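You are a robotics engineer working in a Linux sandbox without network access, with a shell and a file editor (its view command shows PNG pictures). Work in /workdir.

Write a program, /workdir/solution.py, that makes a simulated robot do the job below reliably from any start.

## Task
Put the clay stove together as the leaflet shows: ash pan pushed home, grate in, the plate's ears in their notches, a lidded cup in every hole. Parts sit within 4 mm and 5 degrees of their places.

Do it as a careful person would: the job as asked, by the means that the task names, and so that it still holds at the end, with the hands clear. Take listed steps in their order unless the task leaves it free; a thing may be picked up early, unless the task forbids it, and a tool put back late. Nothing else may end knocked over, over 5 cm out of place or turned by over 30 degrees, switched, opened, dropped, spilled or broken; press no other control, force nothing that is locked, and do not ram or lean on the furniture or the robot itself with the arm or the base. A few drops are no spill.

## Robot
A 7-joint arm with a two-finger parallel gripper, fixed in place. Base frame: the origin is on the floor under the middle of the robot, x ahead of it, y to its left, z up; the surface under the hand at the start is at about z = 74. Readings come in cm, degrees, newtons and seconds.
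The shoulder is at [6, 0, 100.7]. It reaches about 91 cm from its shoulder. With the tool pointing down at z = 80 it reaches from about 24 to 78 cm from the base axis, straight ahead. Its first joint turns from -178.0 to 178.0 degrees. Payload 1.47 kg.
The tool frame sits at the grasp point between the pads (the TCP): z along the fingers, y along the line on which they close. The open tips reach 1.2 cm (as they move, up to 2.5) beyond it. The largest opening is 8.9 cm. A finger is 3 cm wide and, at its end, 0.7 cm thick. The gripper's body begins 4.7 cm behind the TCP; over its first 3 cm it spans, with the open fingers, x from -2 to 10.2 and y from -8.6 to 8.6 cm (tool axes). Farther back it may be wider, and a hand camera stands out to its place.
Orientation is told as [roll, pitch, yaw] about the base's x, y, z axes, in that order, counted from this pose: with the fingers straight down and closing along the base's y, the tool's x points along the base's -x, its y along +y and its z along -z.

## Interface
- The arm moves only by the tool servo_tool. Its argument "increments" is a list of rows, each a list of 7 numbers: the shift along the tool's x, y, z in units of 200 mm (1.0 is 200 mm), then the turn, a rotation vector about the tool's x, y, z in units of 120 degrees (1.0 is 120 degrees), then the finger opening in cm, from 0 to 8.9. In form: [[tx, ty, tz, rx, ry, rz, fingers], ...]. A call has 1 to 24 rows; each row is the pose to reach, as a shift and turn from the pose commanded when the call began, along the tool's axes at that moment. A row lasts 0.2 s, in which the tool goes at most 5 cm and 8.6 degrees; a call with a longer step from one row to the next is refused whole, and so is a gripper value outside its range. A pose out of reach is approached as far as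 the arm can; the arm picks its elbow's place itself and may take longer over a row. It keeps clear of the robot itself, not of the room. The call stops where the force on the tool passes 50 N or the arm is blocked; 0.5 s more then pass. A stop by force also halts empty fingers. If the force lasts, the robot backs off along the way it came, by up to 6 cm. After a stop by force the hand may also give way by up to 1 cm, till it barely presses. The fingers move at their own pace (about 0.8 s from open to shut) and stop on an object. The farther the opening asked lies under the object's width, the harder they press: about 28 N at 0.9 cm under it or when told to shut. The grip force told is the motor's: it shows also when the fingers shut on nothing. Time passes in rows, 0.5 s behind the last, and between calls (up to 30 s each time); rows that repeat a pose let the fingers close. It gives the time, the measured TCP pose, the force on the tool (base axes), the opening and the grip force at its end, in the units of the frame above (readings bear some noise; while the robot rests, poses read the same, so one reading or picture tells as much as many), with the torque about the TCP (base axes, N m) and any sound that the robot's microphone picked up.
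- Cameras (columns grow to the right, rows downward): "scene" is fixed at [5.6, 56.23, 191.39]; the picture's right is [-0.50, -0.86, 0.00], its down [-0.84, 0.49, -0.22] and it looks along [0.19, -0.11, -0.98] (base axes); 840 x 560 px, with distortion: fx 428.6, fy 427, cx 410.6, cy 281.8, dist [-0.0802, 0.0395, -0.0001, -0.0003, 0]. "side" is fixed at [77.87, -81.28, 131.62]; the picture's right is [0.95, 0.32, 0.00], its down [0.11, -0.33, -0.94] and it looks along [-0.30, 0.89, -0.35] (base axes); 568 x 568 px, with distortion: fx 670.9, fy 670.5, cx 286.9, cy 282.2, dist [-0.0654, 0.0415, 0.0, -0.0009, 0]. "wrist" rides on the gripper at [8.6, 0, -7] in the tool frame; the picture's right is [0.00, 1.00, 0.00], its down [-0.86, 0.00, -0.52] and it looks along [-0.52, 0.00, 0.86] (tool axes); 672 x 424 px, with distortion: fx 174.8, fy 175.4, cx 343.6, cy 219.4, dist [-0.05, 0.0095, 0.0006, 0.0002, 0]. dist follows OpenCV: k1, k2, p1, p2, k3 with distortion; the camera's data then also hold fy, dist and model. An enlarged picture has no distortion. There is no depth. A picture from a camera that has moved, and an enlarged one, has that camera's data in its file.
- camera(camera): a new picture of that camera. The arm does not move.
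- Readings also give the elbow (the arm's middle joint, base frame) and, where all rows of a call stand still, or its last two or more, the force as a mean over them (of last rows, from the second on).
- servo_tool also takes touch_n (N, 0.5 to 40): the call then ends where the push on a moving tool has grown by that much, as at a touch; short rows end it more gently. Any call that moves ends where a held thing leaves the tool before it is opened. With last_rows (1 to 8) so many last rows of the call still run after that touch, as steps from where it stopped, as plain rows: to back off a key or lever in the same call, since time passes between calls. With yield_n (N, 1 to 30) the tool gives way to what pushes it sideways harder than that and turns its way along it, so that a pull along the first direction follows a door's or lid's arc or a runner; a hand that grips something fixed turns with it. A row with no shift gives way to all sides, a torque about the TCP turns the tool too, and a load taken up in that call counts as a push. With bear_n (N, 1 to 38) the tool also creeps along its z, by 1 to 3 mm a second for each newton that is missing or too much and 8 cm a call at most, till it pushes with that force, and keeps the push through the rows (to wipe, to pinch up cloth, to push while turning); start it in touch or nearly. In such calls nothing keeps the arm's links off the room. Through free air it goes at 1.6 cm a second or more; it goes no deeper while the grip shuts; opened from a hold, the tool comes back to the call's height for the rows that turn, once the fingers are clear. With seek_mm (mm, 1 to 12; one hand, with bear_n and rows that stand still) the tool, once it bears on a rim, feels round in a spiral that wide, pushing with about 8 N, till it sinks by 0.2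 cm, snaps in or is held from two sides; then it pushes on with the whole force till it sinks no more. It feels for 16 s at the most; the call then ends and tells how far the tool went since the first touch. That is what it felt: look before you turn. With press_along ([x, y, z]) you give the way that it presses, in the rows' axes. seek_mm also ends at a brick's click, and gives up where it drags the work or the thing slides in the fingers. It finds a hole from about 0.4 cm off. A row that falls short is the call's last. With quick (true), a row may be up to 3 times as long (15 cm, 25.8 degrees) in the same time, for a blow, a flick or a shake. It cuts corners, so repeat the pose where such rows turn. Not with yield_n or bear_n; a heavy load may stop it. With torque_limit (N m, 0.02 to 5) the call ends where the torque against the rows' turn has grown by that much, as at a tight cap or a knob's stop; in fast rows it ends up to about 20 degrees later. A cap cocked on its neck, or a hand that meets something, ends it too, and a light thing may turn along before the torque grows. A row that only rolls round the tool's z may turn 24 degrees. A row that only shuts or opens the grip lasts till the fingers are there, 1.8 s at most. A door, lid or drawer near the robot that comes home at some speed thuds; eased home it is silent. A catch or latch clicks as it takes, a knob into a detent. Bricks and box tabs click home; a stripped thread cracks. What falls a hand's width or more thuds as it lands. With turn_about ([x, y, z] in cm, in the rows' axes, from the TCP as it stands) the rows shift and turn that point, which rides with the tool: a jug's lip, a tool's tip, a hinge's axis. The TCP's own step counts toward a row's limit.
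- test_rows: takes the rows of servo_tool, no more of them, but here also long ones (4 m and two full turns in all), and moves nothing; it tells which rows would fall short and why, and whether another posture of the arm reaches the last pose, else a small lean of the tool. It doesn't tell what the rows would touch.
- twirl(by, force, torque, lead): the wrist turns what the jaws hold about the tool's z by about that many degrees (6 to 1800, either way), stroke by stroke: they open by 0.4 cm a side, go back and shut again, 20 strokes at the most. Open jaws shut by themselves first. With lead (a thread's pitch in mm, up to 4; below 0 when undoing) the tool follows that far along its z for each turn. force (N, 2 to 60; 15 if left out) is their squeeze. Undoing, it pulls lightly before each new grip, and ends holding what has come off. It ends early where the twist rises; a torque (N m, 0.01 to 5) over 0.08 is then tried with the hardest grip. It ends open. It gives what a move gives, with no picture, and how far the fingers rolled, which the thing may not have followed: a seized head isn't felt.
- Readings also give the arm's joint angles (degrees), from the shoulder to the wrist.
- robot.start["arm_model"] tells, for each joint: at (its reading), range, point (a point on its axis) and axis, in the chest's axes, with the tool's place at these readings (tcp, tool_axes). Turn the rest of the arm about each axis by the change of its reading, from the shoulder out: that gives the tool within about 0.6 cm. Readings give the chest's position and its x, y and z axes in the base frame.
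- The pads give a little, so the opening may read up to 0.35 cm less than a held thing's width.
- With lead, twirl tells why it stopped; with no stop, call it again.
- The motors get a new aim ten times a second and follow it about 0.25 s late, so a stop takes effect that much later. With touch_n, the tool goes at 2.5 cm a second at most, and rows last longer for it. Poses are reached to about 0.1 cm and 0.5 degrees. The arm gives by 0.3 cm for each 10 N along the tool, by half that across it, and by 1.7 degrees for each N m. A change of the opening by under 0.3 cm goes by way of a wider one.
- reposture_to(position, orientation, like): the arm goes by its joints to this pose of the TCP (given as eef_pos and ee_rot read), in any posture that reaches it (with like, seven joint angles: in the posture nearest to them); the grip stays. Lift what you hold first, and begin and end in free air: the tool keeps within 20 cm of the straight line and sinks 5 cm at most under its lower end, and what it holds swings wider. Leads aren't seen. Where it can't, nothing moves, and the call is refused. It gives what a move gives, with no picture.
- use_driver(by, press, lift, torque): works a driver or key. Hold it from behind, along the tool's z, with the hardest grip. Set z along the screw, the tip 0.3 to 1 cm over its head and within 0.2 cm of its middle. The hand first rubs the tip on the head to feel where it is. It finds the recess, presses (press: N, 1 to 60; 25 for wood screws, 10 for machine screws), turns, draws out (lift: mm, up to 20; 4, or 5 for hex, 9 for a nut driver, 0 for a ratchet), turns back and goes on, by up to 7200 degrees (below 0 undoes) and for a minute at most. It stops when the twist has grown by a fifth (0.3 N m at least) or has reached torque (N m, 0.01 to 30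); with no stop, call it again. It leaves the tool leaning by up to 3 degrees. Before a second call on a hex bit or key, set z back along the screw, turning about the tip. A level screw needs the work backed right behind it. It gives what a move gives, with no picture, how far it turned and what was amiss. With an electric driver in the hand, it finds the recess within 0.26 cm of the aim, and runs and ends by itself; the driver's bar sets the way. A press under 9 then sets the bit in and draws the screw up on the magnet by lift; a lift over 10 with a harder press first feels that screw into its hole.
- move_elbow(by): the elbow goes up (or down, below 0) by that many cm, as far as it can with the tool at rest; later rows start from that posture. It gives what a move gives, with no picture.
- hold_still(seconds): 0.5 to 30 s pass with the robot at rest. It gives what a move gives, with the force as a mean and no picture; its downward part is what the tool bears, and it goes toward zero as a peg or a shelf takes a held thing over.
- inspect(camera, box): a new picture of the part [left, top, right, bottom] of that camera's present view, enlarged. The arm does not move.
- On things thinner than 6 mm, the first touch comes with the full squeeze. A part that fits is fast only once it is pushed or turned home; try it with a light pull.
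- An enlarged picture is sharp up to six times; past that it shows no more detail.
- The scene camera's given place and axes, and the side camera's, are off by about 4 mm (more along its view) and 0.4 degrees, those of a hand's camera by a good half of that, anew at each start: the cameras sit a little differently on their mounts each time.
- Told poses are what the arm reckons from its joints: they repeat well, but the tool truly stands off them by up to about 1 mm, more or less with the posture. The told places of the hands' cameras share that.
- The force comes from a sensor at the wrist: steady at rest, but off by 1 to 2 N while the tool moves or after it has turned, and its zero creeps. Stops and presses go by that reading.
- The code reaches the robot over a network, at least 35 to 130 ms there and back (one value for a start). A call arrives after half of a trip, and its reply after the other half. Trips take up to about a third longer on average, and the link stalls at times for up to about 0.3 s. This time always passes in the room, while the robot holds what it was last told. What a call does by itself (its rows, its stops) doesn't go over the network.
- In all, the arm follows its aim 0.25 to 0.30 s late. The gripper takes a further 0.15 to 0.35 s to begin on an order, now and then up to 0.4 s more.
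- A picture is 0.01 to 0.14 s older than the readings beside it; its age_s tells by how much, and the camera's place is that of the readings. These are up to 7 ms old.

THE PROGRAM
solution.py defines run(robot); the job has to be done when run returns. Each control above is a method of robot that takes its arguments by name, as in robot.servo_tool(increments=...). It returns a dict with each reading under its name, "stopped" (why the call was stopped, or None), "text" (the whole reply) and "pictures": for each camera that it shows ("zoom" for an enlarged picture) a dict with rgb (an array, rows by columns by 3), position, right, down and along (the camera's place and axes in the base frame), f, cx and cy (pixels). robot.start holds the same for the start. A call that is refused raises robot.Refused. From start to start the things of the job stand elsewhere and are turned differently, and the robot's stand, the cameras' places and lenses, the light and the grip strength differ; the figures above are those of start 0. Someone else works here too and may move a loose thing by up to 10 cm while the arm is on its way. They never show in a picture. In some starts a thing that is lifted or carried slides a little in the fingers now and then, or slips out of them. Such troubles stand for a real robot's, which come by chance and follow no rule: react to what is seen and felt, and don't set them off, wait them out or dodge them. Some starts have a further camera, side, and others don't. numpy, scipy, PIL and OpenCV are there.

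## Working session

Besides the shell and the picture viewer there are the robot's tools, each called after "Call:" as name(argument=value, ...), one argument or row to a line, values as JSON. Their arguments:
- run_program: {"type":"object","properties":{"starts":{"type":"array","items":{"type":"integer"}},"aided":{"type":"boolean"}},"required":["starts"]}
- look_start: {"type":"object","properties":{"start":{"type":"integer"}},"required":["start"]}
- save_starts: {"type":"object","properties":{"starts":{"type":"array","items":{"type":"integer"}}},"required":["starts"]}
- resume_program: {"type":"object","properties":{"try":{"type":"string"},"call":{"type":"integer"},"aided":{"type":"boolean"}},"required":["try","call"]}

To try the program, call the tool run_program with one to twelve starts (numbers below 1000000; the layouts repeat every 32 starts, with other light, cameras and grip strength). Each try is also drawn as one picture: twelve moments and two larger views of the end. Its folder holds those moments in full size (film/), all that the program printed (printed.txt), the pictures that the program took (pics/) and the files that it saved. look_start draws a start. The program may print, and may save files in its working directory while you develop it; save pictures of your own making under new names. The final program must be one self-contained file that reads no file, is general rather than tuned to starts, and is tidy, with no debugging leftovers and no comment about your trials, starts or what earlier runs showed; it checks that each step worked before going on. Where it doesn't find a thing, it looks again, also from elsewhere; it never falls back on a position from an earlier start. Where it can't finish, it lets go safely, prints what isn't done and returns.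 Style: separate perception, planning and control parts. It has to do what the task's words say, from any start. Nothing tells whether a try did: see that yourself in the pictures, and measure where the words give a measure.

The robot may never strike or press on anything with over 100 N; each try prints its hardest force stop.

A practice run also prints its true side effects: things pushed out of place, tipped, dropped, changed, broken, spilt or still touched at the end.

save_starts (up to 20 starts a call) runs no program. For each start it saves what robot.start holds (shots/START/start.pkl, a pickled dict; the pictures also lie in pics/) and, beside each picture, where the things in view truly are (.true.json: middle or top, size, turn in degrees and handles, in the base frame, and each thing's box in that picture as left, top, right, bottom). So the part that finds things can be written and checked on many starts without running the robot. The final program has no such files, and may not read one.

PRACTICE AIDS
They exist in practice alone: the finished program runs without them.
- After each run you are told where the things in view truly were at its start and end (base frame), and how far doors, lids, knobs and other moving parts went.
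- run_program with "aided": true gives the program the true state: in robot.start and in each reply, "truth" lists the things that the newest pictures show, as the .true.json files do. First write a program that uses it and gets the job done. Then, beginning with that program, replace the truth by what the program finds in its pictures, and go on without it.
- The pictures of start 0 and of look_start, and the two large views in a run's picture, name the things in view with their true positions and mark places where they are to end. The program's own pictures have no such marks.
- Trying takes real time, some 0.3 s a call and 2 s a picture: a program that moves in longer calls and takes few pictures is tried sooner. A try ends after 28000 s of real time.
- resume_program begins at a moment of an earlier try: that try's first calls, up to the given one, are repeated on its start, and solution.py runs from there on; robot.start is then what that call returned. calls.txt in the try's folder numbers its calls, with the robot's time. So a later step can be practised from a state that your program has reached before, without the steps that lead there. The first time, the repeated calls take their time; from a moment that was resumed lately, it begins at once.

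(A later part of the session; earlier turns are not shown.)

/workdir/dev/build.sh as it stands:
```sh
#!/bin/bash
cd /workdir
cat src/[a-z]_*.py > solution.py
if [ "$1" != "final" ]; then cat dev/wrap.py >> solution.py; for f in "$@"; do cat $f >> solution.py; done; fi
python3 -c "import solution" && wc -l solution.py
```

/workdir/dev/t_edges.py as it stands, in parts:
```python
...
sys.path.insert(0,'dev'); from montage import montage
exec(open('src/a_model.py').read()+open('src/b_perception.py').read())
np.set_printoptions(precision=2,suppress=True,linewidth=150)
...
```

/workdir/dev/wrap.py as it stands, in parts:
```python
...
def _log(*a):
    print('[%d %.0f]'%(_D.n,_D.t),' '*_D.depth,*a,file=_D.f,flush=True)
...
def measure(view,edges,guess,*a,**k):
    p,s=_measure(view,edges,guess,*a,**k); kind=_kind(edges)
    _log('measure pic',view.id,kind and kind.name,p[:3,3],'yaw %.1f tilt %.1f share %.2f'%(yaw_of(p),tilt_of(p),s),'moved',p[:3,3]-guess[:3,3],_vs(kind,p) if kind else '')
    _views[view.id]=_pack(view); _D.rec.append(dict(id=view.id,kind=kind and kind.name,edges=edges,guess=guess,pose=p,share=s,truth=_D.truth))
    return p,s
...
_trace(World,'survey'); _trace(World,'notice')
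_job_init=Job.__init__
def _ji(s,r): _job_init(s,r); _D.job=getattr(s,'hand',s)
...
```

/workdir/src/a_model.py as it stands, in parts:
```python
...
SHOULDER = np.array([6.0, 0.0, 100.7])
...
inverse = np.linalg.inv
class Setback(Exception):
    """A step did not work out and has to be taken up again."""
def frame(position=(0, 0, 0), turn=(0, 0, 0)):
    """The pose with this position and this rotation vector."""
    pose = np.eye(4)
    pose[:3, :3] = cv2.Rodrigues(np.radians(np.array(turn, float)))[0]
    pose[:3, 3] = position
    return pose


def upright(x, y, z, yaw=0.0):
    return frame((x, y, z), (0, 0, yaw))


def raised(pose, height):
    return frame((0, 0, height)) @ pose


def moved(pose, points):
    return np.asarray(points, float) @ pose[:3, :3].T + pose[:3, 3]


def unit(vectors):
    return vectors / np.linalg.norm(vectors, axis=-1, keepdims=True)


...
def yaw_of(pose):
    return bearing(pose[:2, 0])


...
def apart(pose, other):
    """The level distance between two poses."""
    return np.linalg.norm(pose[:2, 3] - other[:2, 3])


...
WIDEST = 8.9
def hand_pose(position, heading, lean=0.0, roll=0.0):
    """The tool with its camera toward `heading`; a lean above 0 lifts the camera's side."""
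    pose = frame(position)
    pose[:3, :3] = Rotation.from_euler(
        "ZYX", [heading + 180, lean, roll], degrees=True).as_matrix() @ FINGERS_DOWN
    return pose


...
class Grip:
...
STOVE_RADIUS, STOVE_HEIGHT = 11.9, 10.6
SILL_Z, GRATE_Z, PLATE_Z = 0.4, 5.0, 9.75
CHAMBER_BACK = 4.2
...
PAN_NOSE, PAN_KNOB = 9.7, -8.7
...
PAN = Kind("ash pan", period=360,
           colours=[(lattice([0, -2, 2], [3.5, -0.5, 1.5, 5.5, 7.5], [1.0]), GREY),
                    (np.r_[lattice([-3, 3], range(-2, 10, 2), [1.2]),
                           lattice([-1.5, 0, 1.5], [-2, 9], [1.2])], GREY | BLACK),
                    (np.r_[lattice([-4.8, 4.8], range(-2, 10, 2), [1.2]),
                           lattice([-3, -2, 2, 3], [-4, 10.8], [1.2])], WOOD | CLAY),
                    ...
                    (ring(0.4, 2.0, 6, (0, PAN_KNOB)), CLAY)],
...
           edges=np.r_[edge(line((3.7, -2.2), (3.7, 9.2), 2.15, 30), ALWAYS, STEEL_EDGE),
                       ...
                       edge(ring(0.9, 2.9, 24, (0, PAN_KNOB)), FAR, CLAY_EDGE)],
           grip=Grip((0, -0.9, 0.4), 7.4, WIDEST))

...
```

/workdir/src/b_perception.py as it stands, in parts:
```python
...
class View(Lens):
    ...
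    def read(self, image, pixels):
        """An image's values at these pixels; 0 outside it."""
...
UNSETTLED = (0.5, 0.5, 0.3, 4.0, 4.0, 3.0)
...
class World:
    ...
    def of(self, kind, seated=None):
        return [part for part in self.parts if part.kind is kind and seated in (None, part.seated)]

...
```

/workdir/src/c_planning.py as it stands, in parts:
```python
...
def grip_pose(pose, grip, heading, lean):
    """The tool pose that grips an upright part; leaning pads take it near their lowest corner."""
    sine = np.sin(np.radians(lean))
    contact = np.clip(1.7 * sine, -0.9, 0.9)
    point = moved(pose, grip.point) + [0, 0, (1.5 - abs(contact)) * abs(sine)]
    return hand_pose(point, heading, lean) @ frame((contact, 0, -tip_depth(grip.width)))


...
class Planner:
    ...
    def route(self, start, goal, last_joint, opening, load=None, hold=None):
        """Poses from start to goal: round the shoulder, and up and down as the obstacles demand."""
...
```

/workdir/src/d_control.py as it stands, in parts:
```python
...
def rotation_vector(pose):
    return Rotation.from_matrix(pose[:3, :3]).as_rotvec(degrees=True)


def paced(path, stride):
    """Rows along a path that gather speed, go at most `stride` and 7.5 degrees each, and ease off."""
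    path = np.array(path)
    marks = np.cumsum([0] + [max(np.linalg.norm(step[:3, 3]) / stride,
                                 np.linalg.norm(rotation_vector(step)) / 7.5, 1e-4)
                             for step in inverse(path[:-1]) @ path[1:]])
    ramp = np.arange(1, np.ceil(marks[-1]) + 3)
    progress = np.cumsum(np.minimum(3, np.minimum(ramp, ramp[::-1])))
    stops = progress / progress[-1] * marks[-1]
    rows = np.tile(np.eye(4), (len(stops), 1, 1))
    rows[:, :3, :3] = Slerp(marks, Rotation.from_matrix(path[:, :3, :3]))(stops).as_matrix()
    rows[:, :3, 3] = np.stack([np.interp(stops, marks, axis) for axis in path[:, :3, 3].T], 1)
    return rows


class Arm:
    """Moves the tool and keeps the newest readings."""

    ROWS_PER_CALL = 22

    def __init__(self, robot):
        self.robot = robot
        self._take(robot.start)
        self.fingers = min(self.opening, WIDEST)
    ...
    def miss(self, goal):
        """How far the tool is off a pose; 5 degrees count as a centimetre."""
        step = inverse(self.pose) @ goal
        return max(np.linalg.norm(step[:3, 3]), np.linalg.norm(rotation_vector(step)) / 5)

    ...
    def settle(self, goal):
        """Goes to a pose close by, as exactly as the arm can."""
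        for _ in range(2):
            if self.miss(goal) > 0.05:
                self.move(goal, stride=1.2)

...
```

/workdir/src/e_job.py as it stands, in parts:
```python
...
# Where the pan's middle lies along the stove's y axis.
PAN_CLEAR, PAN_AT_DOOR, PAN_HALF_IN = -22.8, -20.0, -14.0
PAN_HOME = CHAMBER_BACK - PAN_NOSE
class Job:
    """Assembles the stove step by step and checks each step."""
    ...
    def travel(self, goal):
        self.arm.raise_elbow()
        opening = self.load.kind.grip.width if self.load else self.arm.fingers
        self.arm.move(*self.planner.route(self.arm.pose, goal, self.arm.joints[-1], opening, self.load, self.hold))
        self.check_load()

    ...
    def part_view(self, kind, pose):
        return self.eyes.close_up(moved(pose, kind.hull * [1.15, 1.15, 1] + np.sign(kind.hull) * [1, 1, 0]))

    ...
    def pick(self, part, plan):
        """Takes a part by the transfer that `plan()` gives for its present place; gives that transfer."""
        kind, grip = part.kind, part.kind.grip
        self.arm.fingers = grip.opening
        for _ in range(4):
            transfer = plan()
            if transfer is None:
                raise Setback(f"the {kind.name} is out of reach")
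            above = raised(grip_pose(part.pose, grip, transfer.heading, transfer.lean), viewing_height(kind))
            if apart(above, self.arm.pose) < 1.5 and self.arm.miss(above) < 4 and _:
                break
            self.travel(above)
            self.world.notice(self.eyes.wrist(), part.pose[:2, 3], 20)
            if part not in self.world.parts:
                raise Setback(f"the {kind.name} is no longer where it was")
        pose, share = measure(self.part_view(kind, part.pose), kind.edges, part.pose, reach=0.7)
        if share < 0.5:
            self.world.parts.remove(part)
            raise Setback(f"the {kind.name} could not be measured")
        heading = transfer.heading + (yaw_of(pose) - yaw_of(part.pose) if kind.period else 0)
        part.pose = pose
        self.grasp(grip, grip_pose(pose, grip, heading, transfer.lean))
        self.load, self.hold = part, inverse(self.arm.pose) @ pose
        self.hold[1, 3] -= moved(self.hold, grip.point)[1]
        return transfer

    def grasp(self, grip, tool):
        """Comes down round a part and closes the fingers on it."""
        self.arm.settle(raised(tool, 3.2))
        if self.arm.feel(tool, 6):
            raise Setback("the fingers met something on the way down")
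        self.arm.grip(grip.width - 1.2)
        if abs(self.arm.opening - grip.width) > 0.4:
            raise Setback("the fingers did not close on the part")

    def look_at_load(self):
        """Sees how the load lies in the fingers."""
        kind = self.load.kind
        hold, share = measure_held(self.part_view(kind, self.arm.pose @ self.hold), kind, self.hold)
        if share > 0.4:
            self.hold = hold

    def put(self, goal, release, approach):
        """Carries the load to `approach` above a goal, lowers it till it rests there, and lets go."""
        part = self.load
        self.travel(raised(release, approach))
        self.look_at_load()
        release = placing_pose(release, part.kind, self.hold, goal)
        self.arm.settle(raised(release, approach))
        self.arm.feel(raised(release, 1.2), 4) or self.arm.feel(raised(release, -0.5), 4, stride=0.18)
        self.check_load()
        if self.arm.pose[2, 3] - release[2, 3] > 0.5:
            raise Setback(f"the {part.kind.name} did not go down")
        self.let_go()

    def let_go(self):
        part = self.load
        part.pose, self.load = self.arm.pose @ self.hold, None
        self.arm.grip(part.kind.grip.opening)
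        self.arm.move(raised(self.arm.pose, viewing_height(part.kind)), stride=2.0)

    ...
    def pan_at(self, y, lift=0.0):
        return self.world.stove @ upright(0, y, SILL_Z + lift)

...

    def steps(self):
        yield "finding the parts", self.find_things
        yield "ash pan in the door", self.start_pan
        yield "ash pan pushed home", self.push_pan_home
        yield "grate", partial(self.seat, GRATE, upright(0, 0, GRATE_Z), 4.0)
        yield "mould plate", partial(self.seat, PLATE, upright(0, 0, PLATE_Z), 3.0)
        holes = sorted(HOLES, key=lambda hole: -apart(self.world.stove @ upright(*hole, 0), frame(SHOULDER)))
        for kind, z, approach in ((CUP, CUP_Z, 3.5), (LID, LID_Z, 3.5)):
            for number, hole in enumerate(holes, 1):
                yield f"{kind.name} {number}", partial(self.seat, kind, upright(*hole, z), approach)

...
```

Call:
resume_program(
  try="010_start20",
  call=5,
  aided=false,
)

```text
start 20: the program ran to its end; ended at 96 s after 103 calls; force stops 0; side effects: none; picture: runs/012_start20/film.png
truly, at the start (base frame, cm): clay stove middle [55.0, 20.0, 79.3], turned -90.0 degrees; ash pan middle [41.1, 59.3, 75.6], turned -12.0 degrees; fire grate middle [42.7, 37.7, 75.7], turned -91.0 degrees; mould plate middle [65.3, 56.8, 76.2], turned -7.0 degrees; clay cake cup middle [65.4, 2.8, 75.2], turned -110.0 degrees; clay cup lid middle [50.0, -14.2, 75.7], turned 5.0 degrees; clay cake cup middle [57.0, -4.3, 75.2], turned -88.0 degrees; clay cup lid middle [34.5, 9.8, 75.7], turned -15.0 degrees; clay cake cup middle [63.0, -18.5, 75.2], turned -84.0 degrees; clay cup lid middle [46.1, -4.7, 75.7], turned 41.0 degrees; clay cake cup middle [47.2, -27.3, 75.2], turned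 -150.0 degrees; clay cup lid middle [33.2, -3.4, 75.7], turned 86.0 degrees; clay cake cup middle [45.1, 3.6, 75.2], turned 91.0 degrees; clay cup lid middle [58.5, -27.4, 75.7], turned -23.0 degrees; clay cake cup middle [33.7, -11.9, 75.2], turned 7.0 degrees; clay cup lid middle [35.1, -25.8, 75.7], turned -12.0 degrees
truly, at the end (base frame, cm): clay stove middle [55.0, 20.0, 79.3], turned -90.0 degrees; ash pan middle [41.1, 59.3, 75.6], turned -12.0 degrees; fire grate middle [42.7, 37.7, 75.7], turned -91.0 degrees; mould plate middle [65.3, 56.8, 76.2], turned -7.0 degrees; clay cake cup middle [65.4, 2.8, 75.2], turned -110.0 degrees; clay cup lid middle [50.0, -14.2, 75.7], turned 5.0 degrees; clay cake cup middle [57.0, -4.3, 75.2], turned -88.0 degrees; clay cup lid middle [34.5, 9.8, 75.7], turned -15.0 degrees; clay cake cup middle [63.0, -18.5, 75.2], turned -84.0 degrees; clay cup lid middle [46.1, -4.7, 75.7], turned 41.0 degrees; clay cake cup middle [47.2, -27.3, 75.2], turned -150.0 degrees; clay cup lid middle [33.2, -3.4, 75.7], turned 86.0 degrees; clay cake cup middle [45.1, 3.6, 75.2], turned 91.0 degrees; clay cup lid middle [58.5, -27.4, 75.7], turned -23.0 degrees; clay cake cup middle [33.7, -11.9, 75.2], turned 7.0 degrees; clay cup lid middle [35.1, -25.8, 75.7], turned -12.0 degrees
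5 0.2 [ 0.  -0.5 -0.5 -1.  -1.  -1. ]
5 0.35 [-0.5 -1.  -1.5 -1.5 -2.  -2.5]
5 0.45 [-0.4 -0.5 -1.  -1.5 -2.  -2.5]
5 0.8 [-0.7 -1.5 -2.5 -3.3 -4.  -4.8]
5 -1.0 [1.  2.1 3.  4.1 5.  5.8]
5 -1.4 [1.5 2.8 4.4 5.5 7.3 8.5]
3 0.2 [ 0.   0.  -0.7 -0.7 -0.7 -1.1]
3 0.35 [-0.3 -0.7 -1.1 -1.4 -1.8 -2.1]
3 -0.45 [0.3 0.7 1.  1.8 2.1 2.5]
3 0.8 [-0.8 -1.5 -2.3 -3.  -3.8 -4.6]
0 0.03 [0.   0.07 0.07 0.15 0.15 0.2 ]
0 0.06 [0.   0.15 0.15 0.28 0.28 0.28]
0 0.13 [0.21 0.37 0.45 0.57 0.75 0.86]
0 0.17 [0.16 0.31 0.5  0.65 0.88 1.01]
[ 0.    0.   -0.01  0.    0.   -0.5 ]
[0.  0.  0.  0.  0.  0.5]
time_s: 96.3
eef_pos: [43.63, 0.06, 100.06]
ee_rot: [-5.7, -0.3, -178.5]
force: [-0.2, 1.2, -0.1]
torque: [-0.18, -0.04, -0.01]
grip_width: 8.88
finger_force: 0.1
joint angles: [2.3, -18.8, -4.9, 130.3, 4.4, 69.2, -5.3]
elbow: [1.51, -0.59, 130.1]
joints allow a turn about the tool's z of: [190.0, -230.0]
chest position: [0.02, -0.02, 100.71]
chest axes: [[1.0, 0.0, 0.0], [0.0, 1.0, 0.0], [0.0, 0.0, 1.0]]
```

```bash
cd /workdir && python3 - <<'EOF'
s=open('src/d_control.py').read()
a=s.index("class Arm:")
s=s[:a]+'''def offset(pose, other):
    """The shift and the turn that lead from one pose to another, in the first one's axes."""
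    step = inverse(pose) @ other
    return step[:3, 3], rotation_vector(step)


def difference(pose, other):
    """How unlike two poses are; 5 degrees count as a centimetre."""
    shift, turn = offset(pose, other)
    return np.hypot(np.linalg.norm(shift), np.linalg.norm(turn) / 5)


class Arm:
    """Moves the tool and keeps the newest readings."""

    ROWS_PER_CALL = 22
    SHIFT_SLACK, TURN_SLACK = 0.08, 0.4     # by this much the tool may rest beside its aim

    def __init__(self, robot):
        self.robot = robot
        self._take(robot.start)
        self.aim = self.pose
        self.fingers = min(self.opening, WIDEST)

    def _take(self, reply):
        roll, pitch, yaw = reply["ee_rot"]
        self.pose = hand_pose(reply["eef_pos"], yaw - 180, pitch, roll)
        self.opening = reply["grip_width"]
        self.joints = reply["joint angles"]
        self.elbow = np.array(reply["elbow"])
        return reply.get("stopped")

    def _send(self, poses, **options):
        """Runs rows to these poses; gives why they were stopped, or None."""
        for first in range(0, len(poses), self.ROWS_PER_CALL):
            batch = poses[first:first + self.ROWS_PER_CALL]
            rows = [np.r_[shift / 20, turn / 120, self.fingers].tolist()
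                    for shift, turn in (offset(self.aim, pose) for pose in batch)]
            stopped = self._take(self.robot.servo_tool(increments=rows, **options))
            reached = min(batch, key=partial(difference, self.pose)) if stopped else batch[-1]
            shift, turn = offset(reached, self.pose)
            self.aim = reached @ frame(shift - shift.clip(-self.SHIFT_SLACK, self.SHIFT_SLACK),
                                       turn - turn.clip(-self.TURN_SLACK, self.TURN_SLACK))
            if stopped or difference(reached, self.pose) > 0.8:
                return stopped or "out of reach"
        return None

    def move(self, *path, stride=3.0):
        """Goes through free air along these poses."""
        stopped = self._send(paced([self.aim, *path], stride))
        if stopped:
            raise Setback(f"the arm did not arrive: {stopped}")

    def feel(self, goal, force=5.0, stride=0.5):
        """Goes slowly toward a pose till it meets this force; tells whether it was stopped."""
        return self._send(paced([self.aim, goal], stride), touch_n=force) is not None

    def grip(self, opening):
        """Sets the fingers and waits for them."""
        self.fingers = float(np.clip(opening, 0, WIDEST))
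        self._send([self.aim])

    def raise_elbow(self):
        """Brings the elbow back up when it has drifted to one side."""
        side = unit(np.cross(moved(self.pose, (0, 0, -24.7)) - SHOULDER, (0, 0, 1)))
        if abs((self.elbow - SHOULDER) @ side) > 12:
            self._take(self.robot.move_elbow(by=20))
'''
s=s.replace("np.linalg.norm(rotation_vector(step)) / 7.5","np.linalg.norm(rotation_vector(step)) / 7.0").replace("7.5 degrees","7 degrees")
open('src/d_control.py','w').write(s)

s=open('src/a_model.py').read()
s=s.replace("SILL_Z, GRATE_Z, PLATE_Z = 0.4,","SILL_Z, GRATE_Z, PLATE_Z = 0.6,").replace("PAN_KNOB_GRIP = Grip((0, PAN_KNOB, 1.0), 1.9, 4.5)\n","PAN_PUSH = Grip((0, PAN_KNOB - 2.3, 0.7), 1.0, 1.0)    # the fingers' edges cradle the knob from behind\n")
s=s.replace("columns=[(0, 0.2, 4.8, 2.2), (0, 6.8, 4.8, 2.2), (0, PAN_KNOB, 1.3, 3.2)],","""columns=([(x, y, 2.3, 2.2) for x in (-1.8, 1.8) for y in (-0.8, 2.1, 4.9, 7.8)]
                    + [(0, -5, 2.0, 0.3), (0, PAN_KNOB, 1.2, 3.2)]),""").replace("Grip((0, -0.9, 0.4), 7.4","Grip((0, -0.1, 0.4), 7.4")
open('src/a_model.py','w').write(s)

s=open('src/e_job.py').read()
s=s.replace("-22.8, -20.0, -14.0","-22.8, -19.4, -14.6")
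s=s.replace("self.planner.route(self.arm.pose,","self.planner.route(self.arm.aim,").replace("self.arm.miss(above)","difference(above, self.arm.pose)").replace("raised(self.arm.pose,","raised(self.arm.aim,")
s=s.replace("self.arm.settle(raised(tool, 3.2))","self.arm.move(raised(tool, 3.2), stride=2.0)").replace("self.arm.settle(raised(release, approach))","self.arm.move(raised(release, approach))")
a=s.index("        self.look_at_load()\n\n        def tool_at"); b=s.index("    def steps(self)")
s=s[:a]+'''
        def tool_at(y, x=0.0, lift=0.3):
            return self.pan_at(y, lift) @ upright(x, 0, 0) @ inverse(self.hold)

        for x in (0, 0.17, -0.17, 0.34, -0.34):
            self.look_at_load()
            if self.arm.feel(tool_at(PAN_AT_DOOR, x)):
                raise Setback("something stands before the door")
            if not self.arm.feel(tool_at(PAN_HALF_IN, x), stride=0.25):
                break
            self.arm.move(tool_at(PAN_AT_DOOR, x), stride=0.6)
        else:
            raise Setback("the ash pan caught at the door")
        self.arm.feel(tool_at(PAN_HALF_IN, x, -0.1), 3, stride=0.15)
        self.let_go()

    def push_pan_home(self):
        pan = self.world.of(PAN)[0]
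        pan.pose, share = measure(self.part_view(PAN, pan.pose), PAN.edges[84:], pan.pose, UNSETTLED)
        heading = yaw_of(self.world.stove) - 90

        def behind(pose, gap, lean=0):
            return grip_pose(pose @ upright(0, -gap, 0), PAN_PUSH, heading, lean)

        start = min((behind(pan.pose, 1.0, lean) for lean in (0, 10, 20)), key=strain)
        self.arm.fingers = PAN_PUSH.opening
        self.arm.move(raised(start, 4.0), stride=2.0)
        if self.arm.feel(raised(start, 0.3)):
            raise Setback("the fingers met something on the way down")
        home = self.pan_at(PAN_HOME)
        self.arm.feel(behind(home, 0.8), 6) or self.arm.feel(behind(home, -0.8), 5, stride=0.1)
        short = apart(self.arm.pose, behind(home, 0))
        self.arm.move(self.arm.aim @ frame((1, 0, 0)), raised(behind(home, 1.5), 5), stride=1.5)
        pose, share = measure(self.part_view(PAN, home), PAN.edges[84:], home)
        pan.pose, pan.seated = home, True

'''+s[b:]
open('src/e_job.py','w').write(s)
s=open('dev/wrap.py').read()
s=s.replace("_job_init=Job.__init__","""_send0=Arm._send
def _send(s,poses,**k):
    r=_send0(s,poses,**k)
    if not r:
        a,b=offset(poses[-1],s.pose); c,d=offset(poses[-1],s.aim)
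        if abs(c).max()>0.01 or abs(d).max()>0.03: _log('   miss',a,b)
    return r
Arm._send=_send
_job_init=Job.__init__""")
open('dev/wrap.py','w').write(s)
EOF
dev/build.sh
```

```text
1325 solution.py
```

Call:
run_program(
  starts=[20],
  aided=true,
)

```text
start 20: the program ran to its end; ended at 472 s after 268 calls; force stops 0; side effects: none; picture: runs/013_start20/film.png
truly, at the start (base frame, cm): clay stove middle [55.0, 20.0, 79.3], turned -90.0 degrees; ash pan middle [41.1, 59.3, 75.6], turned -12.0 degrees; fire grate middle [42.7, 37.7, 75.7], turned -91.0 degrees; mould plate middle [65.3, 56.8, 76.2], turned -7.0 degrees; clay cake cup middle [65.4, 2.8, 75.2], turned -110.0 degrees; clay cup lid middle [50.0, -14.2, 75.7], turned 5.0 degrees; clay cake cup middle [57.0, -4.3, 75.2], turned -88.0 degrees; clay cup lid middle [34.5, 9.8, 75.7], turned -15.0 degrees; clay cake cup middle [63.0, -18.5, 75.2], turned -84.0 degrees; clay cup lid middle [46.1, -4.7, 75.7], turned 41.0 degrees; clay cake cup middle [47.2, -27.3, 75.2], turned -150.0 degrees; clay cup lid middle [33.2, -3.4, 75.7], turned 86.0 degrees; clay cake cup middle [45.1, 3.6, 75.2], turned 91.0 degrees; clay cup lid middle [58.5, -27.4, 75.7], turned -23.0 degrees; clay cake cup middle [33.7, -11.9, 75.2], turned 7.0 degrees; clay cup lid middle [35.1, -25.8, 75.7], turned -12.0 degrees
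truly, at the end (base frame, cm): clay stove middle [55.0, 20.0, 79.3], turned -90.0 degrees; ash pan middle [49.5, 20.2, 76.2], turned -90.0 degrees; fire grate middle [55.1, 20.2, 80.7], turned -121.0 degrees; mould plate middle [55.1, 20.1, 85.9], turned -90.0 degrees; clay cake cup middle [58.4, 26.1, 85.1], turned 15.0 degrees; clay cup lid middle [51.7, 26.1, 87.4], turned 49.0 degrees; clay cake cup middle [58.4, 14.3, 85.1], turned -29.0 degrees; clay cup lid middle [61.9, 20.1, 87.4], turned 0.0 degrees; clay cake cup middle [51.7, 14.3, 85.3], turned -55.0 degrees; clay cup lid middle [58.5, 26.1, 87.4], turned 71.0 degrees; clay cake cup middle [48.2, 20.2, 85.1], turned -42.0 degrees; clay cup lid middle [58.5, 14.2, 87.4], turned 94.0 degrees; clay cake cup middle [61.9, 20.1, 85.1], turned 166.0 degrees; clay cup lid middle [51.7, 14.3, 87.5], turned 24.0 degrees; clay cake cup middle [51.7, 26.0, 85.1], turned 52.0 degrees; clay cup lid middle [48.3, 20.1, 87.4], turned 63.0 degrees
ash pan in the door: the arm did not arrive: stopped in row 8: the held thing left the tool; the commanded pose is now the measured one
cup 5: the cup is no longer where it was
cup 6: the arm did not arrive: stopped in row 9: the held thing left the tool; the commanded pose is now the measured one
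```

```bash
cd /workdir && grep -v 'world pic' runs/013_start20/log.txt | cut -c1-175 | sed -n '17,125p'; grep END runs/013_start20/log.txt
```

```text
[15 35]   > loose ash pan
[15 35]   > pick ash pan[40.62 59.35 74.  ]
[16 41]    . servo 22  [49.37, 45.69, 86.44] [0.1, -3.3, 157.6] F [-0.2, 0.7, -0.4] w 8.88 q [41, 38, 6, 80, -1, 63, 69]   
[17 44]    . servo 12  [40.6, 59.24, 86.53] [-0.1, -5.2, 82.7] F [0.2, 0.7, -0.3] w 8.88 q [63, 46, -6, 69, 7, 61, 153]   
[18 44]    > notice
[19 44]    measure pic 19 ash pan [41.14 59.42 74.  ] yaw -13.1 tilt 0.0 share 0.67 moved [-0.15 -0.15  0.  ] err [0.04 0.12 0.  ] dyaw -1.1 true tilt 0
[19 44]    > grasp
[20 47]     . servo 6  [41.15, 59.26, 79.42] [-0.1, -5.1, 76.9] F [-0.3, 0.6, -0.1] w 8.88 q [64, 51, -7, 71, 9, 53, 158]   
[21 49]     . servo 9 6 [41.11, 59.3, 76.26] [-0.2, -5.1, 76.9] F [0.2, 0.3, -0.3] w 8.88 q [62, 54, -5, 71, 7, 50, 158]   
[22 50]     . servo 1  [41.14, 59.28, 76.28] [-0.2, -5.1, 76.9] F [0.1, 0.2, 0.2] w 7.4 q [62, 54, -5, 71, 7, 50, 158]   
[23 53]   . servo 22  [41.29, 55.69, 81.76] [-0.4, -5.0, 100.1] F [0.5, -0.2, -0.2] w 6.2 q [57, 43, 0, 81, 4, 52, 134] STOP stopped in row 8: the held thing left the tool; th
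[23 53]      CHANGED h pan [40.9, 59.0, 75.6] yaw -15.0 tilt 0 z [74.0, 77.2]
[23 53]   SETBACK the arm did not arrive: stopped in row 8: the held thing left the tool; the commanded pose is now the measured one
[23 53]  > recover
[24 54]   . servo 1  [41.24, 55.73, 81.79] [-0.3, -5.1, 100.0] F [-0.1, 0.1, 0.1] w 8.68 q [57, 43, 0, 81, 4, 52, 134]   
[24 54]      miss [ 0.03  0.12 -0.  ] [ 0.17 -0.1  -0.3 ]
[25 56]   . servo 4  [41.25, 55.75, 86.81] [-0.4, -5.2, 100.1] F [-0.2, 0.0, -0.2] w 8.68 q [57, 40, -1, 78, 4, 58, 134]   
[26 56]   > notice
[26 56]  > start_pan
[26 56]   > loose ash pan
[26 56]   > pick ash pan[40.65 59.45 74.  ]
[27 58]    . servo 6  [40.58, 59.32, 86.43] [-0.2, -5.1, 78.0] F [-0.2, 0.0, 0.1] w 8.68 q [63, 46, -5, 69, 6, 61, 158]   
[28 58]    > notice
[29 58]    measure pic 29 ash pan [40.98 59.09 74.  ] yaw -15.3 tilt 0.0 share 0.69 moved [-0.01 -0.18  0.  ] err [0.08 0.09 0.  ] dyaw -0.3 true tilt 0
[29 58]    > grasp
[30 60]     . servo 6  [40.95, 58.96, 79.43] [-0.2, -5.1, 74.8] F [-0.2, 0.2, 0.1] w 8.68 q [63, 50, -6, 73, 7, 52, 160]   
[31 63]     . servo 9 6 [40.94, 58.91, 76.32] [-0.2, -5.1, 74.8] F [-0.1, 0.0, 0.3] w 8.68 q [63, 53, -6, 73, 7, 49, 160]   
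[32 64]     . servo 1  [40.94, 58.91, 76.33] [-0.1, -5.1, 74.8] F [0.3, 0.6, 0.6] w 7.4 q [63, 53, -6, 73, 8, 49, 160]   
[33 70]   . servo 22  [39.95, 39.32, 81.8] [0.0, -4.7, -152.1] F [-0.1, 0.3, -1.3] w 7.4 q [32, 24, 18, 111, -7, 50, 26]   
[33 70]        held [-0.15 -0.02 -1.1 ] yaw 118.0 tilt 3 [78.6, 82.9]
[34 75]   . servo 22  [32.14, 20.15, 88.17] [0.3, -5.0, -0.3] F [-0.1, -0.4, -0.7] w 7.4 q [27, -24, 12, 156, 3, 43, -143]   
[34 75]        held [ 0.16  0.05 -1.07] yaw -90.0 tilt 3 [85.0, 89.2]
[35 76]   . servo 3  [32.16, 20.22, 82.3] [0.3, -5.0, -0.4] F [0.4, -0.3, -0.8] w 7.4 q [26, -14, 14, 160, 1, 30, -141]   
[35 76]        held [ 0.14 -0.02 -1.1 ] yaw -90.0 tilt 3 [79.1, 83.3]
[35 76]   > look_at_load
[36 76]    measure pic 36 ash pan [32.23 20.22 79.69] yaw -90.4 tilt 2.6 share 0.69 moved [-0.15  0.04 -0.28] err [-0.    0.02  0.09] dyaw -0.4 true tilt 3
[37 80]   . servo 14 5.0 [35.57, 20.14, 77.46] [0.2, -7.5, -0.3] F [-0.1, 0.1, -1.1] w 7.4 q [20, 0, 14, 157, -15, 17, -132]   
[37 80]        held [ 0.23 -0.04 -1.06] yaw -90.0 tilt 0 [74.7, 78.1]
[37 80]      miss [-0.09 -0.04  0.05] [-0.26  0.03  0.14]
[38 85]   . servo 22 5.0 [40.32, 20.1, 77.43] [0.2, -7.5, -0.3] F [0.1, 0.0, -1.5] w 7.4 q [18, 7, 12, 149, -16, 18, -135]   
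[38 85]        held [ 0.18  0.   -1.03] yaw -90.0 tilt 0 [74.7, 78.0]
[39 86]   . servo 5 3 [40.38, 20.12, 77.25] [0.0, -8.0, -0.3] F [-0.2, -0.2, -0.1] w 7.4 q [18, 7, 12, 149, -18, 18, -134] STOP stopped in row 5: the force on the tool changed
[39 86]        held [ 0.22  0.08 -1.05] yaw -90.0 tilt 0 [74.6, 77.8]
[39 86]   > let_go
[40 88]    . servo 1  [40.26, 20.14, 77.27] [0.0, -8.0, -0.3] F [0.1, -0.2, 0.2] w 8.88 q [18, 7, 12, 150, -18, 18, -133]   
[40 88]       CHANGED h pan [40.5, 20.2, 76.0] yaw -90.0 tilt 2 z [74.0, 78.0]
[41 90]    . servo 8  [40.29, 20.11, 87.51] [0.1, -8.0, -0.3] F [-0.2, -0.1, 0.1] w 8.88 q [19, -10, 13, 146, -3, 37, -145]   
[41 90]  > push_pan_home
[42 90]   measure pic 42 ash pan [40.32 20.27 74.34] yaw -90.3 tilt 2.8 share 0.97 moved [-0.23  0.11 -0.3 ] err [-0.1   0.05 -0.06] dyaw -0.3 true tilt 2
[43 93]   . servo 9  [28.35, 20.23, 82.09] [0.2, -0.2, -0.3] F [-0.2, -0.1, 0.0] w 0.92 q [28, -18, 16, 162, 8, 35, -144]   
[43 93]      miss [ 0.02 -0.09  0.02] [-0.2  -0.2  -0.05]
[44 95]   . servo 10 5.0 [28.37, 20.22, 78.41] [0.2, -0.2, -0.3] F [0.1, 0.0, 0.1] w 0.92 q [27, -10, 17, 163, 6, 26, -142]   
[44 95]      miss [-0.  -0.1  0. ] [-0.2  -0.2  -0.05]
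[45 100]   . servo 21 6 [37.78, 20.18, 77.81] [0.2, -0.2, -0.3] F [-0.5, 0.0, 0.2] w 0.96 q [21, 5, 12, 149, -2, 26, -146]   
[45 100]      CHANGED h pan [48.8, 20.2, 76.2] yaw -90.0 tilt 0 z [74.6, 77.8]
[46 103]   . servo 19 5 [38.45, 20.16, 77.76] [0.1, 0.1, -0.2] F [-0.3, -0.1, 0.1] w 0.96 q [20, 6, 11, 147, -2, 27, -147] STOP stopped in row 13: the force on the tool change
[46 103]      CHANGED h pan [49.5, 20.1, 76.2] yaw -90.0 tilt 0 z [74.6, 77.8]
[47 106]   . servo 7  [37.04, 20.16, 82.82] [0.2, 0.0, -0.2] F [0.0, 0.0, -0.1] w 0.92 q [21, -5, 12, 148, 2, 37, -148]   
[48 106]   measure pic 48 ash pan [50.02 20.47 74.59] yaw -91.3 tilt 0.0 share 0.22 moved [0.5  0.33 0.  ] err [ 0.52  0.27 -0.01] dyaw -1.3 true tilt 0
[48 106]  > seat grate
[48 106]   > loose grate
[48 106]   > pick grate[42.67 37.6  74.  ]
[49 111]    . servo 22  [42.61, 37.64, 85.49] [-0.1, 0.1, -134.7] F [-0.1, 0.6, -0.2] w 4.52 q [33, 18, 14, 113, -6, 49, 4]   
[49 111]       miss [-0.01 -0.07 -0.13] [ 0.1  0.1 -0.3]
[50 111]    > notice
[51 111]    measure pic 51 grate [42.73 37.77 74.  ] yaw -2.2 tilt 0.0 share 1.00 moved [ 0.05 -0.04 -0.  ] err [ 0.03  0.07 -0.  ] dyaw 0.0 true tilt 0
[51 111]    > grasp
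[52 113]     . servo 5  [42.68, 37.77, 81.19] [-0.1, 0.1, -134.7] F [-0.1, 0.8, -0.1] w 4.52 q [33, 23, 13, 115, -7, 43, 6]   
[53 116]     . servo 9 6 [42.69, 37.76, 77.98] [-0.1, 0.1, -134.7] F [0.0, -0.1, 0.2] w 4.52 q [34, 27, 12, 115, -9, 39, 7]   
[54 117]     . servo 1  [42.68, 37.75, 77.97] [0.0, 0.2, -134.7] F [-0.1, -0.1, 0.0] w 1.76 q [34, 27, 12, 115, -9, 39, 7]   
[54 117]   > put
[55 121]    . servo 15  [55.03, 20.11, 86.89] [0.1, 0.0, -165.0] F [0.0, -0.1, -2.0] w 1.76 q [19, 18, 4, 111, -2, 51, 8]   
[55 121]         held [-0.03 -0.01 -2.29] yaw -121.0 tilt 0 [82.9, 86.3]
[55 121]    > look_at_load
[56 121]     measure pic 56 grate [55.   20.18 82.95] yaw -32.6 tilt 0.0 share 0.95 moved [-0.11 -0.08  0.01] err [-0.    0.08  0.05] dyaw 0.0 true tilt 0
[57 122]    . servo 3  [55.07, 20.2, 86.94] [0.1, 0.0, -165.1] F [0.0, -0.2, -2.4] w 1.76 q [19, 18, 4, 111, -2, 51, 8]   
[57 122]         held [-0.07  0.   -2.24] yaw -121.0 tilt 0 [82.9, 86.4]
[58 125]    . servo 8 4 [55.08, 20.17, 84.17] [-0.4, -0.2, -165.1] F [-0.1, 0.1, -2.0] w 1.76 q [19, 20, 4, 112, -1, 48, 8]   
[58 125]         held [-0.08  0.03 -2.27] yaw -121.0 tilt 1 [80.1, 83.7]
[59 127]    . servo 12 4 [55.12, 20.16, 83.01] [-0.3, -0.2, -165.1] F [0.1, -0.1, -1.2] w 1.76 q [19, 22, 4, 113, -1, 46, 8] STOP stopped in row 11: the force on the tool chan
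[59 127]         held [-0.02  0.04 -2.31] yaw -121.0 tilt 0 [79.0, 82.5]
[59 127]    > let_go
[60 129]     . servo 1  [55.06, 20.23, 83.0] [-0.3, -0.2, -165.1] F [0.0, -0.2, 0.1] w 4.48 q [19, 22, 4, 113, -1, 46, 8]   
[61 130]     . servo 6  [55.07, 20.23, 90.42] [-0.4, 0.0, -165.1] F [0.1, 0.0, 0.1] w 4.48 q [19, 15, 4, 109, -1, 56, 8]   
[62 130]   measure pic 62 grate [55.12 20.23 79.02] yaw -90.3 tilt 0.4 share 0.92 moved [0.1  0.13 0.03] err [0.03 0.03 0.02] dyaw 0.0 true tilt 0
[62 130]  > seat mould plate
[62 130]   > loose mould plate
[62 130]   > pick mould plate[65.21 56.7  74.  ]
[63 135]    . servo 15  [64.61, 56.07, 91.63] [0.0, 38.1, -126.9] F [0.2, -0.8, -1.3] w 5.0 q [32, 52, 16, 66, -9, 26, -8]   
[63 135]       miss [-0.01 -0.1  -0.04] [ 0.05  0.1  -0.06]
[64 135]    > notice
[65 135]    measure pic 65 mould plate [65.28 56.84 74.  ] yaw 172.6 tilt 0.0 share 0.88 moved [ 0.19 -0.22  0.  ] err [-0.02  0.04  0.  ] dyaw -0.4 true tilt 0
[65 135]    > grasp
[66 138]     . servo 7  [64.65, 56.28, 81.91] [0.0, 38.0, -127.3] F [-0.1, -0.3, -0.5] w 5.0 q [34, 61, 15, 66, -10, 17, -8]   
[66 138]        miss [ 0.07 -0.16 -0.09] [ 0.07 -0.   -0.09]
[67 140]     . servo 9 6 [64.78, 56.29, 78.72] [0.0, 38.0, -127.3] F [-0.1, -0.2, 0.3] w 5.0 q [34, 65, 14, 64, -10, 15, -8]   
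[67 140]        miss [ 0.15 -0.06 -0.05] [ 0.07 -0.   -0.09]
[68 142]     . servo 1  [64.82, 56.24, 78.74] [0.0, 38.0, -127.3] F [1.0, -0.1, 0.1] w 2.2 q [34, 65, 14, 64, -10, 15, -8]   
[68 142]   > put
[69 146]    . servo 18  [54.27, 20.45, 91.27] [-0.1, 38.1, 149.9] F [0.2, -0.3, -5.6] w 2.2 q [104, 19, -75, 129, -31, 31, 88]   
[69 146]         held [ 0.53 -0.35 -2.67] yaw -90.0 tilt 0 [86.4, 90.9]
[69 146]    > look_at_load
[70 146]     measure pic 70 mould plate [54.93 20.21 86.57] yaw 90.0 tilt 0.0 share 0.95 moved [-0.11  0.03 -0.02] err [0.12 0.11 0.07] dyaw -0.0 true tilt 0
[71 148]    . servo 3  [54.51, 20.39, 91.48] [-0.2, 37.9, 149.8] F [-0.2, 0.0, -5.6] w 2.2 q [104, 19, -75, 129, -30, 31, 87]   
[71 148]         held [ 0.59 -0.29 -2.68] yaw -90.0 tilt 0 [86.6, 91.1]
[72 149]    . servo 6 4 [54.48, 20.4, 89.64] [-0.1, 38.0, 149.9] F [0.2, -0.2, -5.7] w 2.2 q [100, 22, -72, 130, -29, 28, 88]   
[72 149]         held [ 0.62 -0.3  -2.64] yaw -90.0 tilt 0 [84.8, 89.2]
[73 152]    . servo 12 4 [54.51, 20.39, 88.53] [-0.1, 38.0, 149.9] F [-0.1, 0.2, -3.5] w 2.2 q [98, 23, -70, 130, -28, 26, 88] STOP stopped in row 10: the force on the tool ch
[73 152]         held [ 0.59 -0.29 -2.63] yaw -90.0 tilt 0 [83.7, 88.1]
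[268 472]  END real 687 cpu 22 pics 78
```

View /workdir/runs/013_start20/film.png

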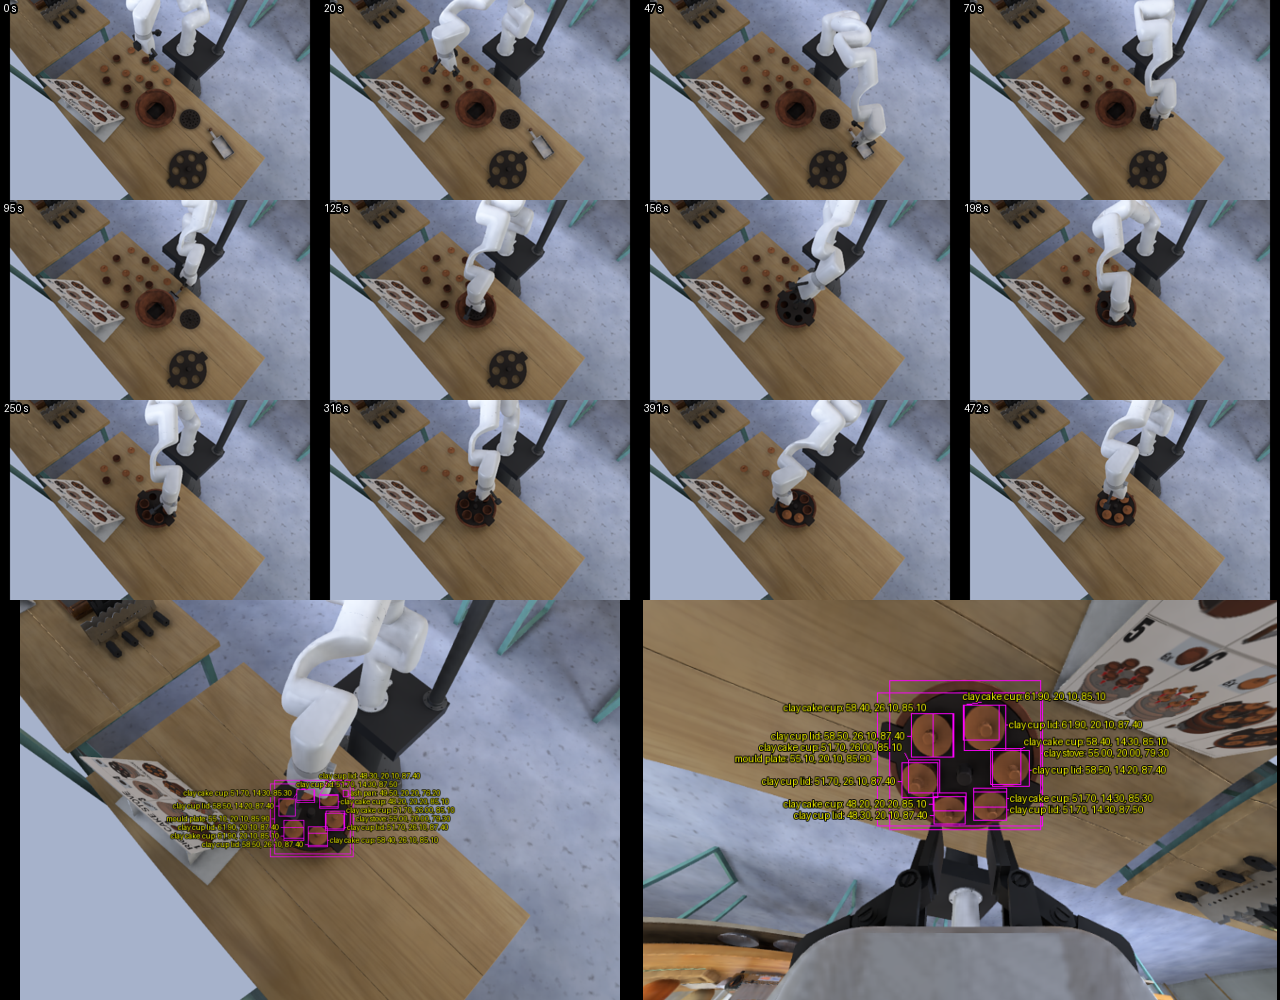

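```bash
cd /workdir; grep -v 'world pic' runs/013_start20/log.txt | sed -n '126,1000p' | grep -E 'measure|CHANGED|SETBACK|FINAL|move_|held thing' | sed -e 's/yaw [-0-9.]* tilt \([0-9.]* share\)/tilt \1/; s/moved \[[^]]*\]//; s/dyaw 0.0//; s/  */ /g' | cut -c1-150
```

```text
[76 156] measure pic 76 mould plate [55.12 20.19 84.01] tilt 1.2 share 0.58 err [0.04 0.05 0.31] true tilt 0
[81 163] measure pic 81 cup [45.12 3.7 74. ] tilt 0.0 share 1.00 err [0.02 0.1 0. ] true tilt 0
[86 173] measure pic 86 cup [61.94 20.08 87.41] tilt 0.7 share 0.93 err [0.04 0.08 0.11] true tilt 0
[92 182] measure pic 92 cup [61.92 20.17 83.98] tilt 0.1 share 1.00 err [0.02 0.07 0.08] true tilt 0
[95 185] measure pic 95 cup [65.42 2.89 74. ] tilt 0.0 share 0.99 err [0.02 0.09 0. ] true tilt 0
[99 193] . move_ 0 [65.51, 2.97, 77.47] [-0.2, 0.0, 150.4] F [0.9, -0.2, 2.1] w 5.32 q [162, -41, -155, 96, -22, 48, 46] {'out of reach, approached as
[101 198] measure pic 101 cup [58.44 25.93 87.32] tilt 0.6 share 0.89 err [ 0.04 -0.08 0.02] true tilt 0
[107 207] measure pic 107 cup [58.47 26.11 83.94] tilt 0.3 share 1.00 err [ 0.06 -0. 0.04] true tilt 0
[108 209] . move_ 0 [58.37, 26.16, 92.36] [0.1, 0.2, -90.3] F [0.3, 0.2, -0.2] w 6.76 q [173, -30, -138, 92, -21, 66, -50] {'out of reach, approached 
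[111 212] measure pic 111 cup [56.97 -4.33 74. ] tilt 0.0 share 1.00 err [-0.03 -0.03 0. ] true tilt 0
[116 221] measure pic 116 cup [58.38 14.27 87.48] tilt 0.0 share 0.90 err [ 0.08 -0.03 0.08] true tilt 0
[122 230] measure pic 122 cup [58.47 14.32 83.98] tilt 0.4 share 1.00 err [0.07 0.01 0.08] true tilt 0
[125 235] measure pic 125 cup [ 33.77 -11.85 74. ] tilt 0.0 share 1.00 err [0.07 0.05 0. ] true tilt 0
[128 241] CHANGED e cup [33.9, -11.8, 75.2] yaw 7.0 tilt 0 z [74.0, 76.4]
[130 246] measure pic 130 cup [51.7 26.11 87.56] tilt 0.5 share 0.91 err [-0. 0.11 0.06] true tilt 0
[136 255] measure pic 136 cup [51.76 26.05 83.97] tilt 0.4 share 1.00 err [0.05 0.05 0.07] true tilt 0
[138 259] SETBACK the cup is no longer where it was
[144 266] measure pic 144 cup [ 63.01 -18.45 74. ] tilt 0.0 share 1.00 err [0.01 0.05 0. ] true tilt 0
[149 276] measure pic 149 cup [51.51 14.33 87.37] tilt 0.5 share 0.89 err [0.01 0.03 0.07] true tilt 0
[153 283] CHANGED e cup [51.7, 14.3, 85.3] yaw -55.0 tilt 4 z [83.8, 86.7]
[155 285] measure pic 155 cup [51.68 14.36 84.11] tilt 3.4 share 1.00 err [-0.03 -0.01 0.01] true tilt 4
[158 290] measure pic 158 cup [ 47.19 -27.26 74. ] tilt 0.0 share 1.00 err [-0.01 0.04 0. ] true tilt 0
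[161 296] CHANGED e cup [47.2, -27.1, 75.2] yaw -150.0 tilt 0 z [74.0, 76.4]
[162 298] . servo 22 [52.54, -14.32, 83.08] [-0.1, 0.1, -166.2] F [1.0, 1.9, 0.1] w 4.24 q [113, -23, -128, 122, -25, 46, -13] STOP stopped in row 9: 
[162 298] CHANGED e cup [48.9, -24.0, 75.2] yaw -141.0 tilt 0 z [74.0, 76.4]
[162 298] SETBACK the arm did not arrive: stopped in row 9: the held thing left the tool; the commanded pose is now the measured one
[168 304] measure pic 168 cup [ 48.91 -23.9 74. ] tilt 0.0 share 1.00 err [0.01 0.1 0. ] true tilt 0
[173 316] measure pic 173 cup [48.32 20.19 87.42] tilt 0.6 share 0.75 err [ 0.02 -0.02 0.02] true tilt 0
[179 325] measure pic 179 cup [48.29 20.19 83.93] tilt 0.3 share 1.00 err [ 0.09 -0.02 0.03] true tilt 0
[182 329] measure pic 182 lid [34.55 9.85 74. ] tilt 0.0 share 0.94 err [ 0.05 0.05 -0. ] true tilt 0
[187 339] measure pic 187 lid [61.87 20.08 89.03] tilt 0.7 share 0.84 err [0.06 0.07 0.03] true tilt 0
[193 348] measure pic 193 lid [62.36 20.11 86.11] tilt 9.3 share 0.84 err [0.73 0.03 0.38] true tilt 0
[196 352] measure pic 196 lid [46.12 -4.7 74. ] tilt 0.0 share 0.90 err [ 0.02 -0. -0. ] true tilt 0
[201 362] measure pic 201 lid [58.53 26.13 89.02] tilt 0.8 share 0.83 err [0.12 0.12 0.02] true tilt 0
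[207 371] measure pic 207 lid [58.82 26.3 86.01] tilt 8.4 share 0.88 err [0.51 0.35 0.3 ] true tilt 0
[210 375] measure pic 210 lid [33.19 -3.35 74. ] tilt 0.0 share 0.94 err [-0.01 0.05 -0. ] true tilt 0
[215 385] measure pic 215 lid [58.46 14.37 88.96] tilt 0.0 share 0.82 err [0.06 0.07 0.07] true tilt 0
[221 394] measure pic 221 lid [58.52 14.3 85.7 ] tilt 0.8 share 0.99 err [ 0.01 0.07 -0. ] true tilt 0
[224 398] measure pic 224 lid [ 50.04 -14.16 74. ] tilt 0.0 share 0.89 err [ 0.04 0.04 -0. ] true tilt 0
[229 408] measure pic 229 lid [51.82 26.07 89.04] tilt 0.0 share 0.80 err [0.11 0.07 0.04] true tilt 0
[235 417] measure pic 235 lid [51.75 26.11 85.71] tilt 2.2 share 0.97 err [-0.01 -0.01 0.01] true tilt 0
[239 424] measure pic 239 lid [ 58.53 -27.37 74. ] tilt 0.0 share 0.94 err [ 0.03 0.03 -0. ] true tilt 0
[243 431] . move_ 0 [58.48, -27.36, 78.4] [0.0, -0.1, 149.9] F [0.1, 0.1, 0.1] w 1.48 q [-22, 36, -7, 98, 6, 46, -1] {'out of reach, approached as far
[245 436] measure pic 245 lid [51.8 14.41 88.96] tilt 0.6 share 0.86 err [ 0.09 0.11 -0.04] true tilt 0
[249 443] CHANGED p lid [51.7, 14.3, 87.5] yaw 24.0 tilt 4 z [85.7, 89.4]
[251 444] measure pic 251 lid [51.7 14.46 85.83] tilt 4.0 share 0.94 err [-0.05 0.05 0.02] true tilt 4
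[254 449] measure pic 254 lid [ 35.1 -25.78 74. ] tilt 0.0 share 0.88 err [ 0. 0.02 -0. ] true tilt 0
[260 461] measure pic 260 lid [48.31 20.25 89.04] tilt 0.4 share 0.86 err [-0. 0.04 0.04] true tilt 0
[266 470] measure pic 266 lid [48.33 20.19 85.68] tilt 2.3 share 0.99 err [-0.03 0.05 -0.02] true tilt 0
[268 472] FINAL clay stove [0. 0. 5.3] 0 0
[268 472] FINAL ash pan [-0.2 -5.5 2.2] 0 0
[268 472] FINAL fire grate [-0.2 0.1 6.7] -31 0
[268 472] FINAL mould plate [-0.1 0.1 11.9] 0 0
[268 472] FINAL clay cake cup [-6.1 3.4 11.1] 105 0
[268 472] FINAL clay cup lid [-6.1 -3.3 13.4] 139 0
[268 472] FINAL clay cake cup [ 5.7 3.4 11.1] 61 0
[268 472] FINAL clay cup lid [-0.1 6.9 13.4] 90 0
[268 472] FINAL clay cake cup [ 5.7 -3.3 11.3] 35 4
[268 472] FINAL clay cup lid [-6.1 3.5 13.4] 161 0
[268 472] FINAL clay cake cup [-0.2 -6.8 11.1] 48 0
[268 472] FINAL clay cup lid [ 5.8 3.5 13.4] -176 0
[268 472] FINAL clay cake cup [-0.1 6.9 11.1] -104 0
[268 472] FINAL clay cup lid [ 5.7 -3.3 13.5] 114 4
[268 472] FINAL clay cake cup [-6. -3.3 11.1] 142 0
[268 472] FINAL clay cup lid [-0.1 -6.7 13.4] 153 0
```

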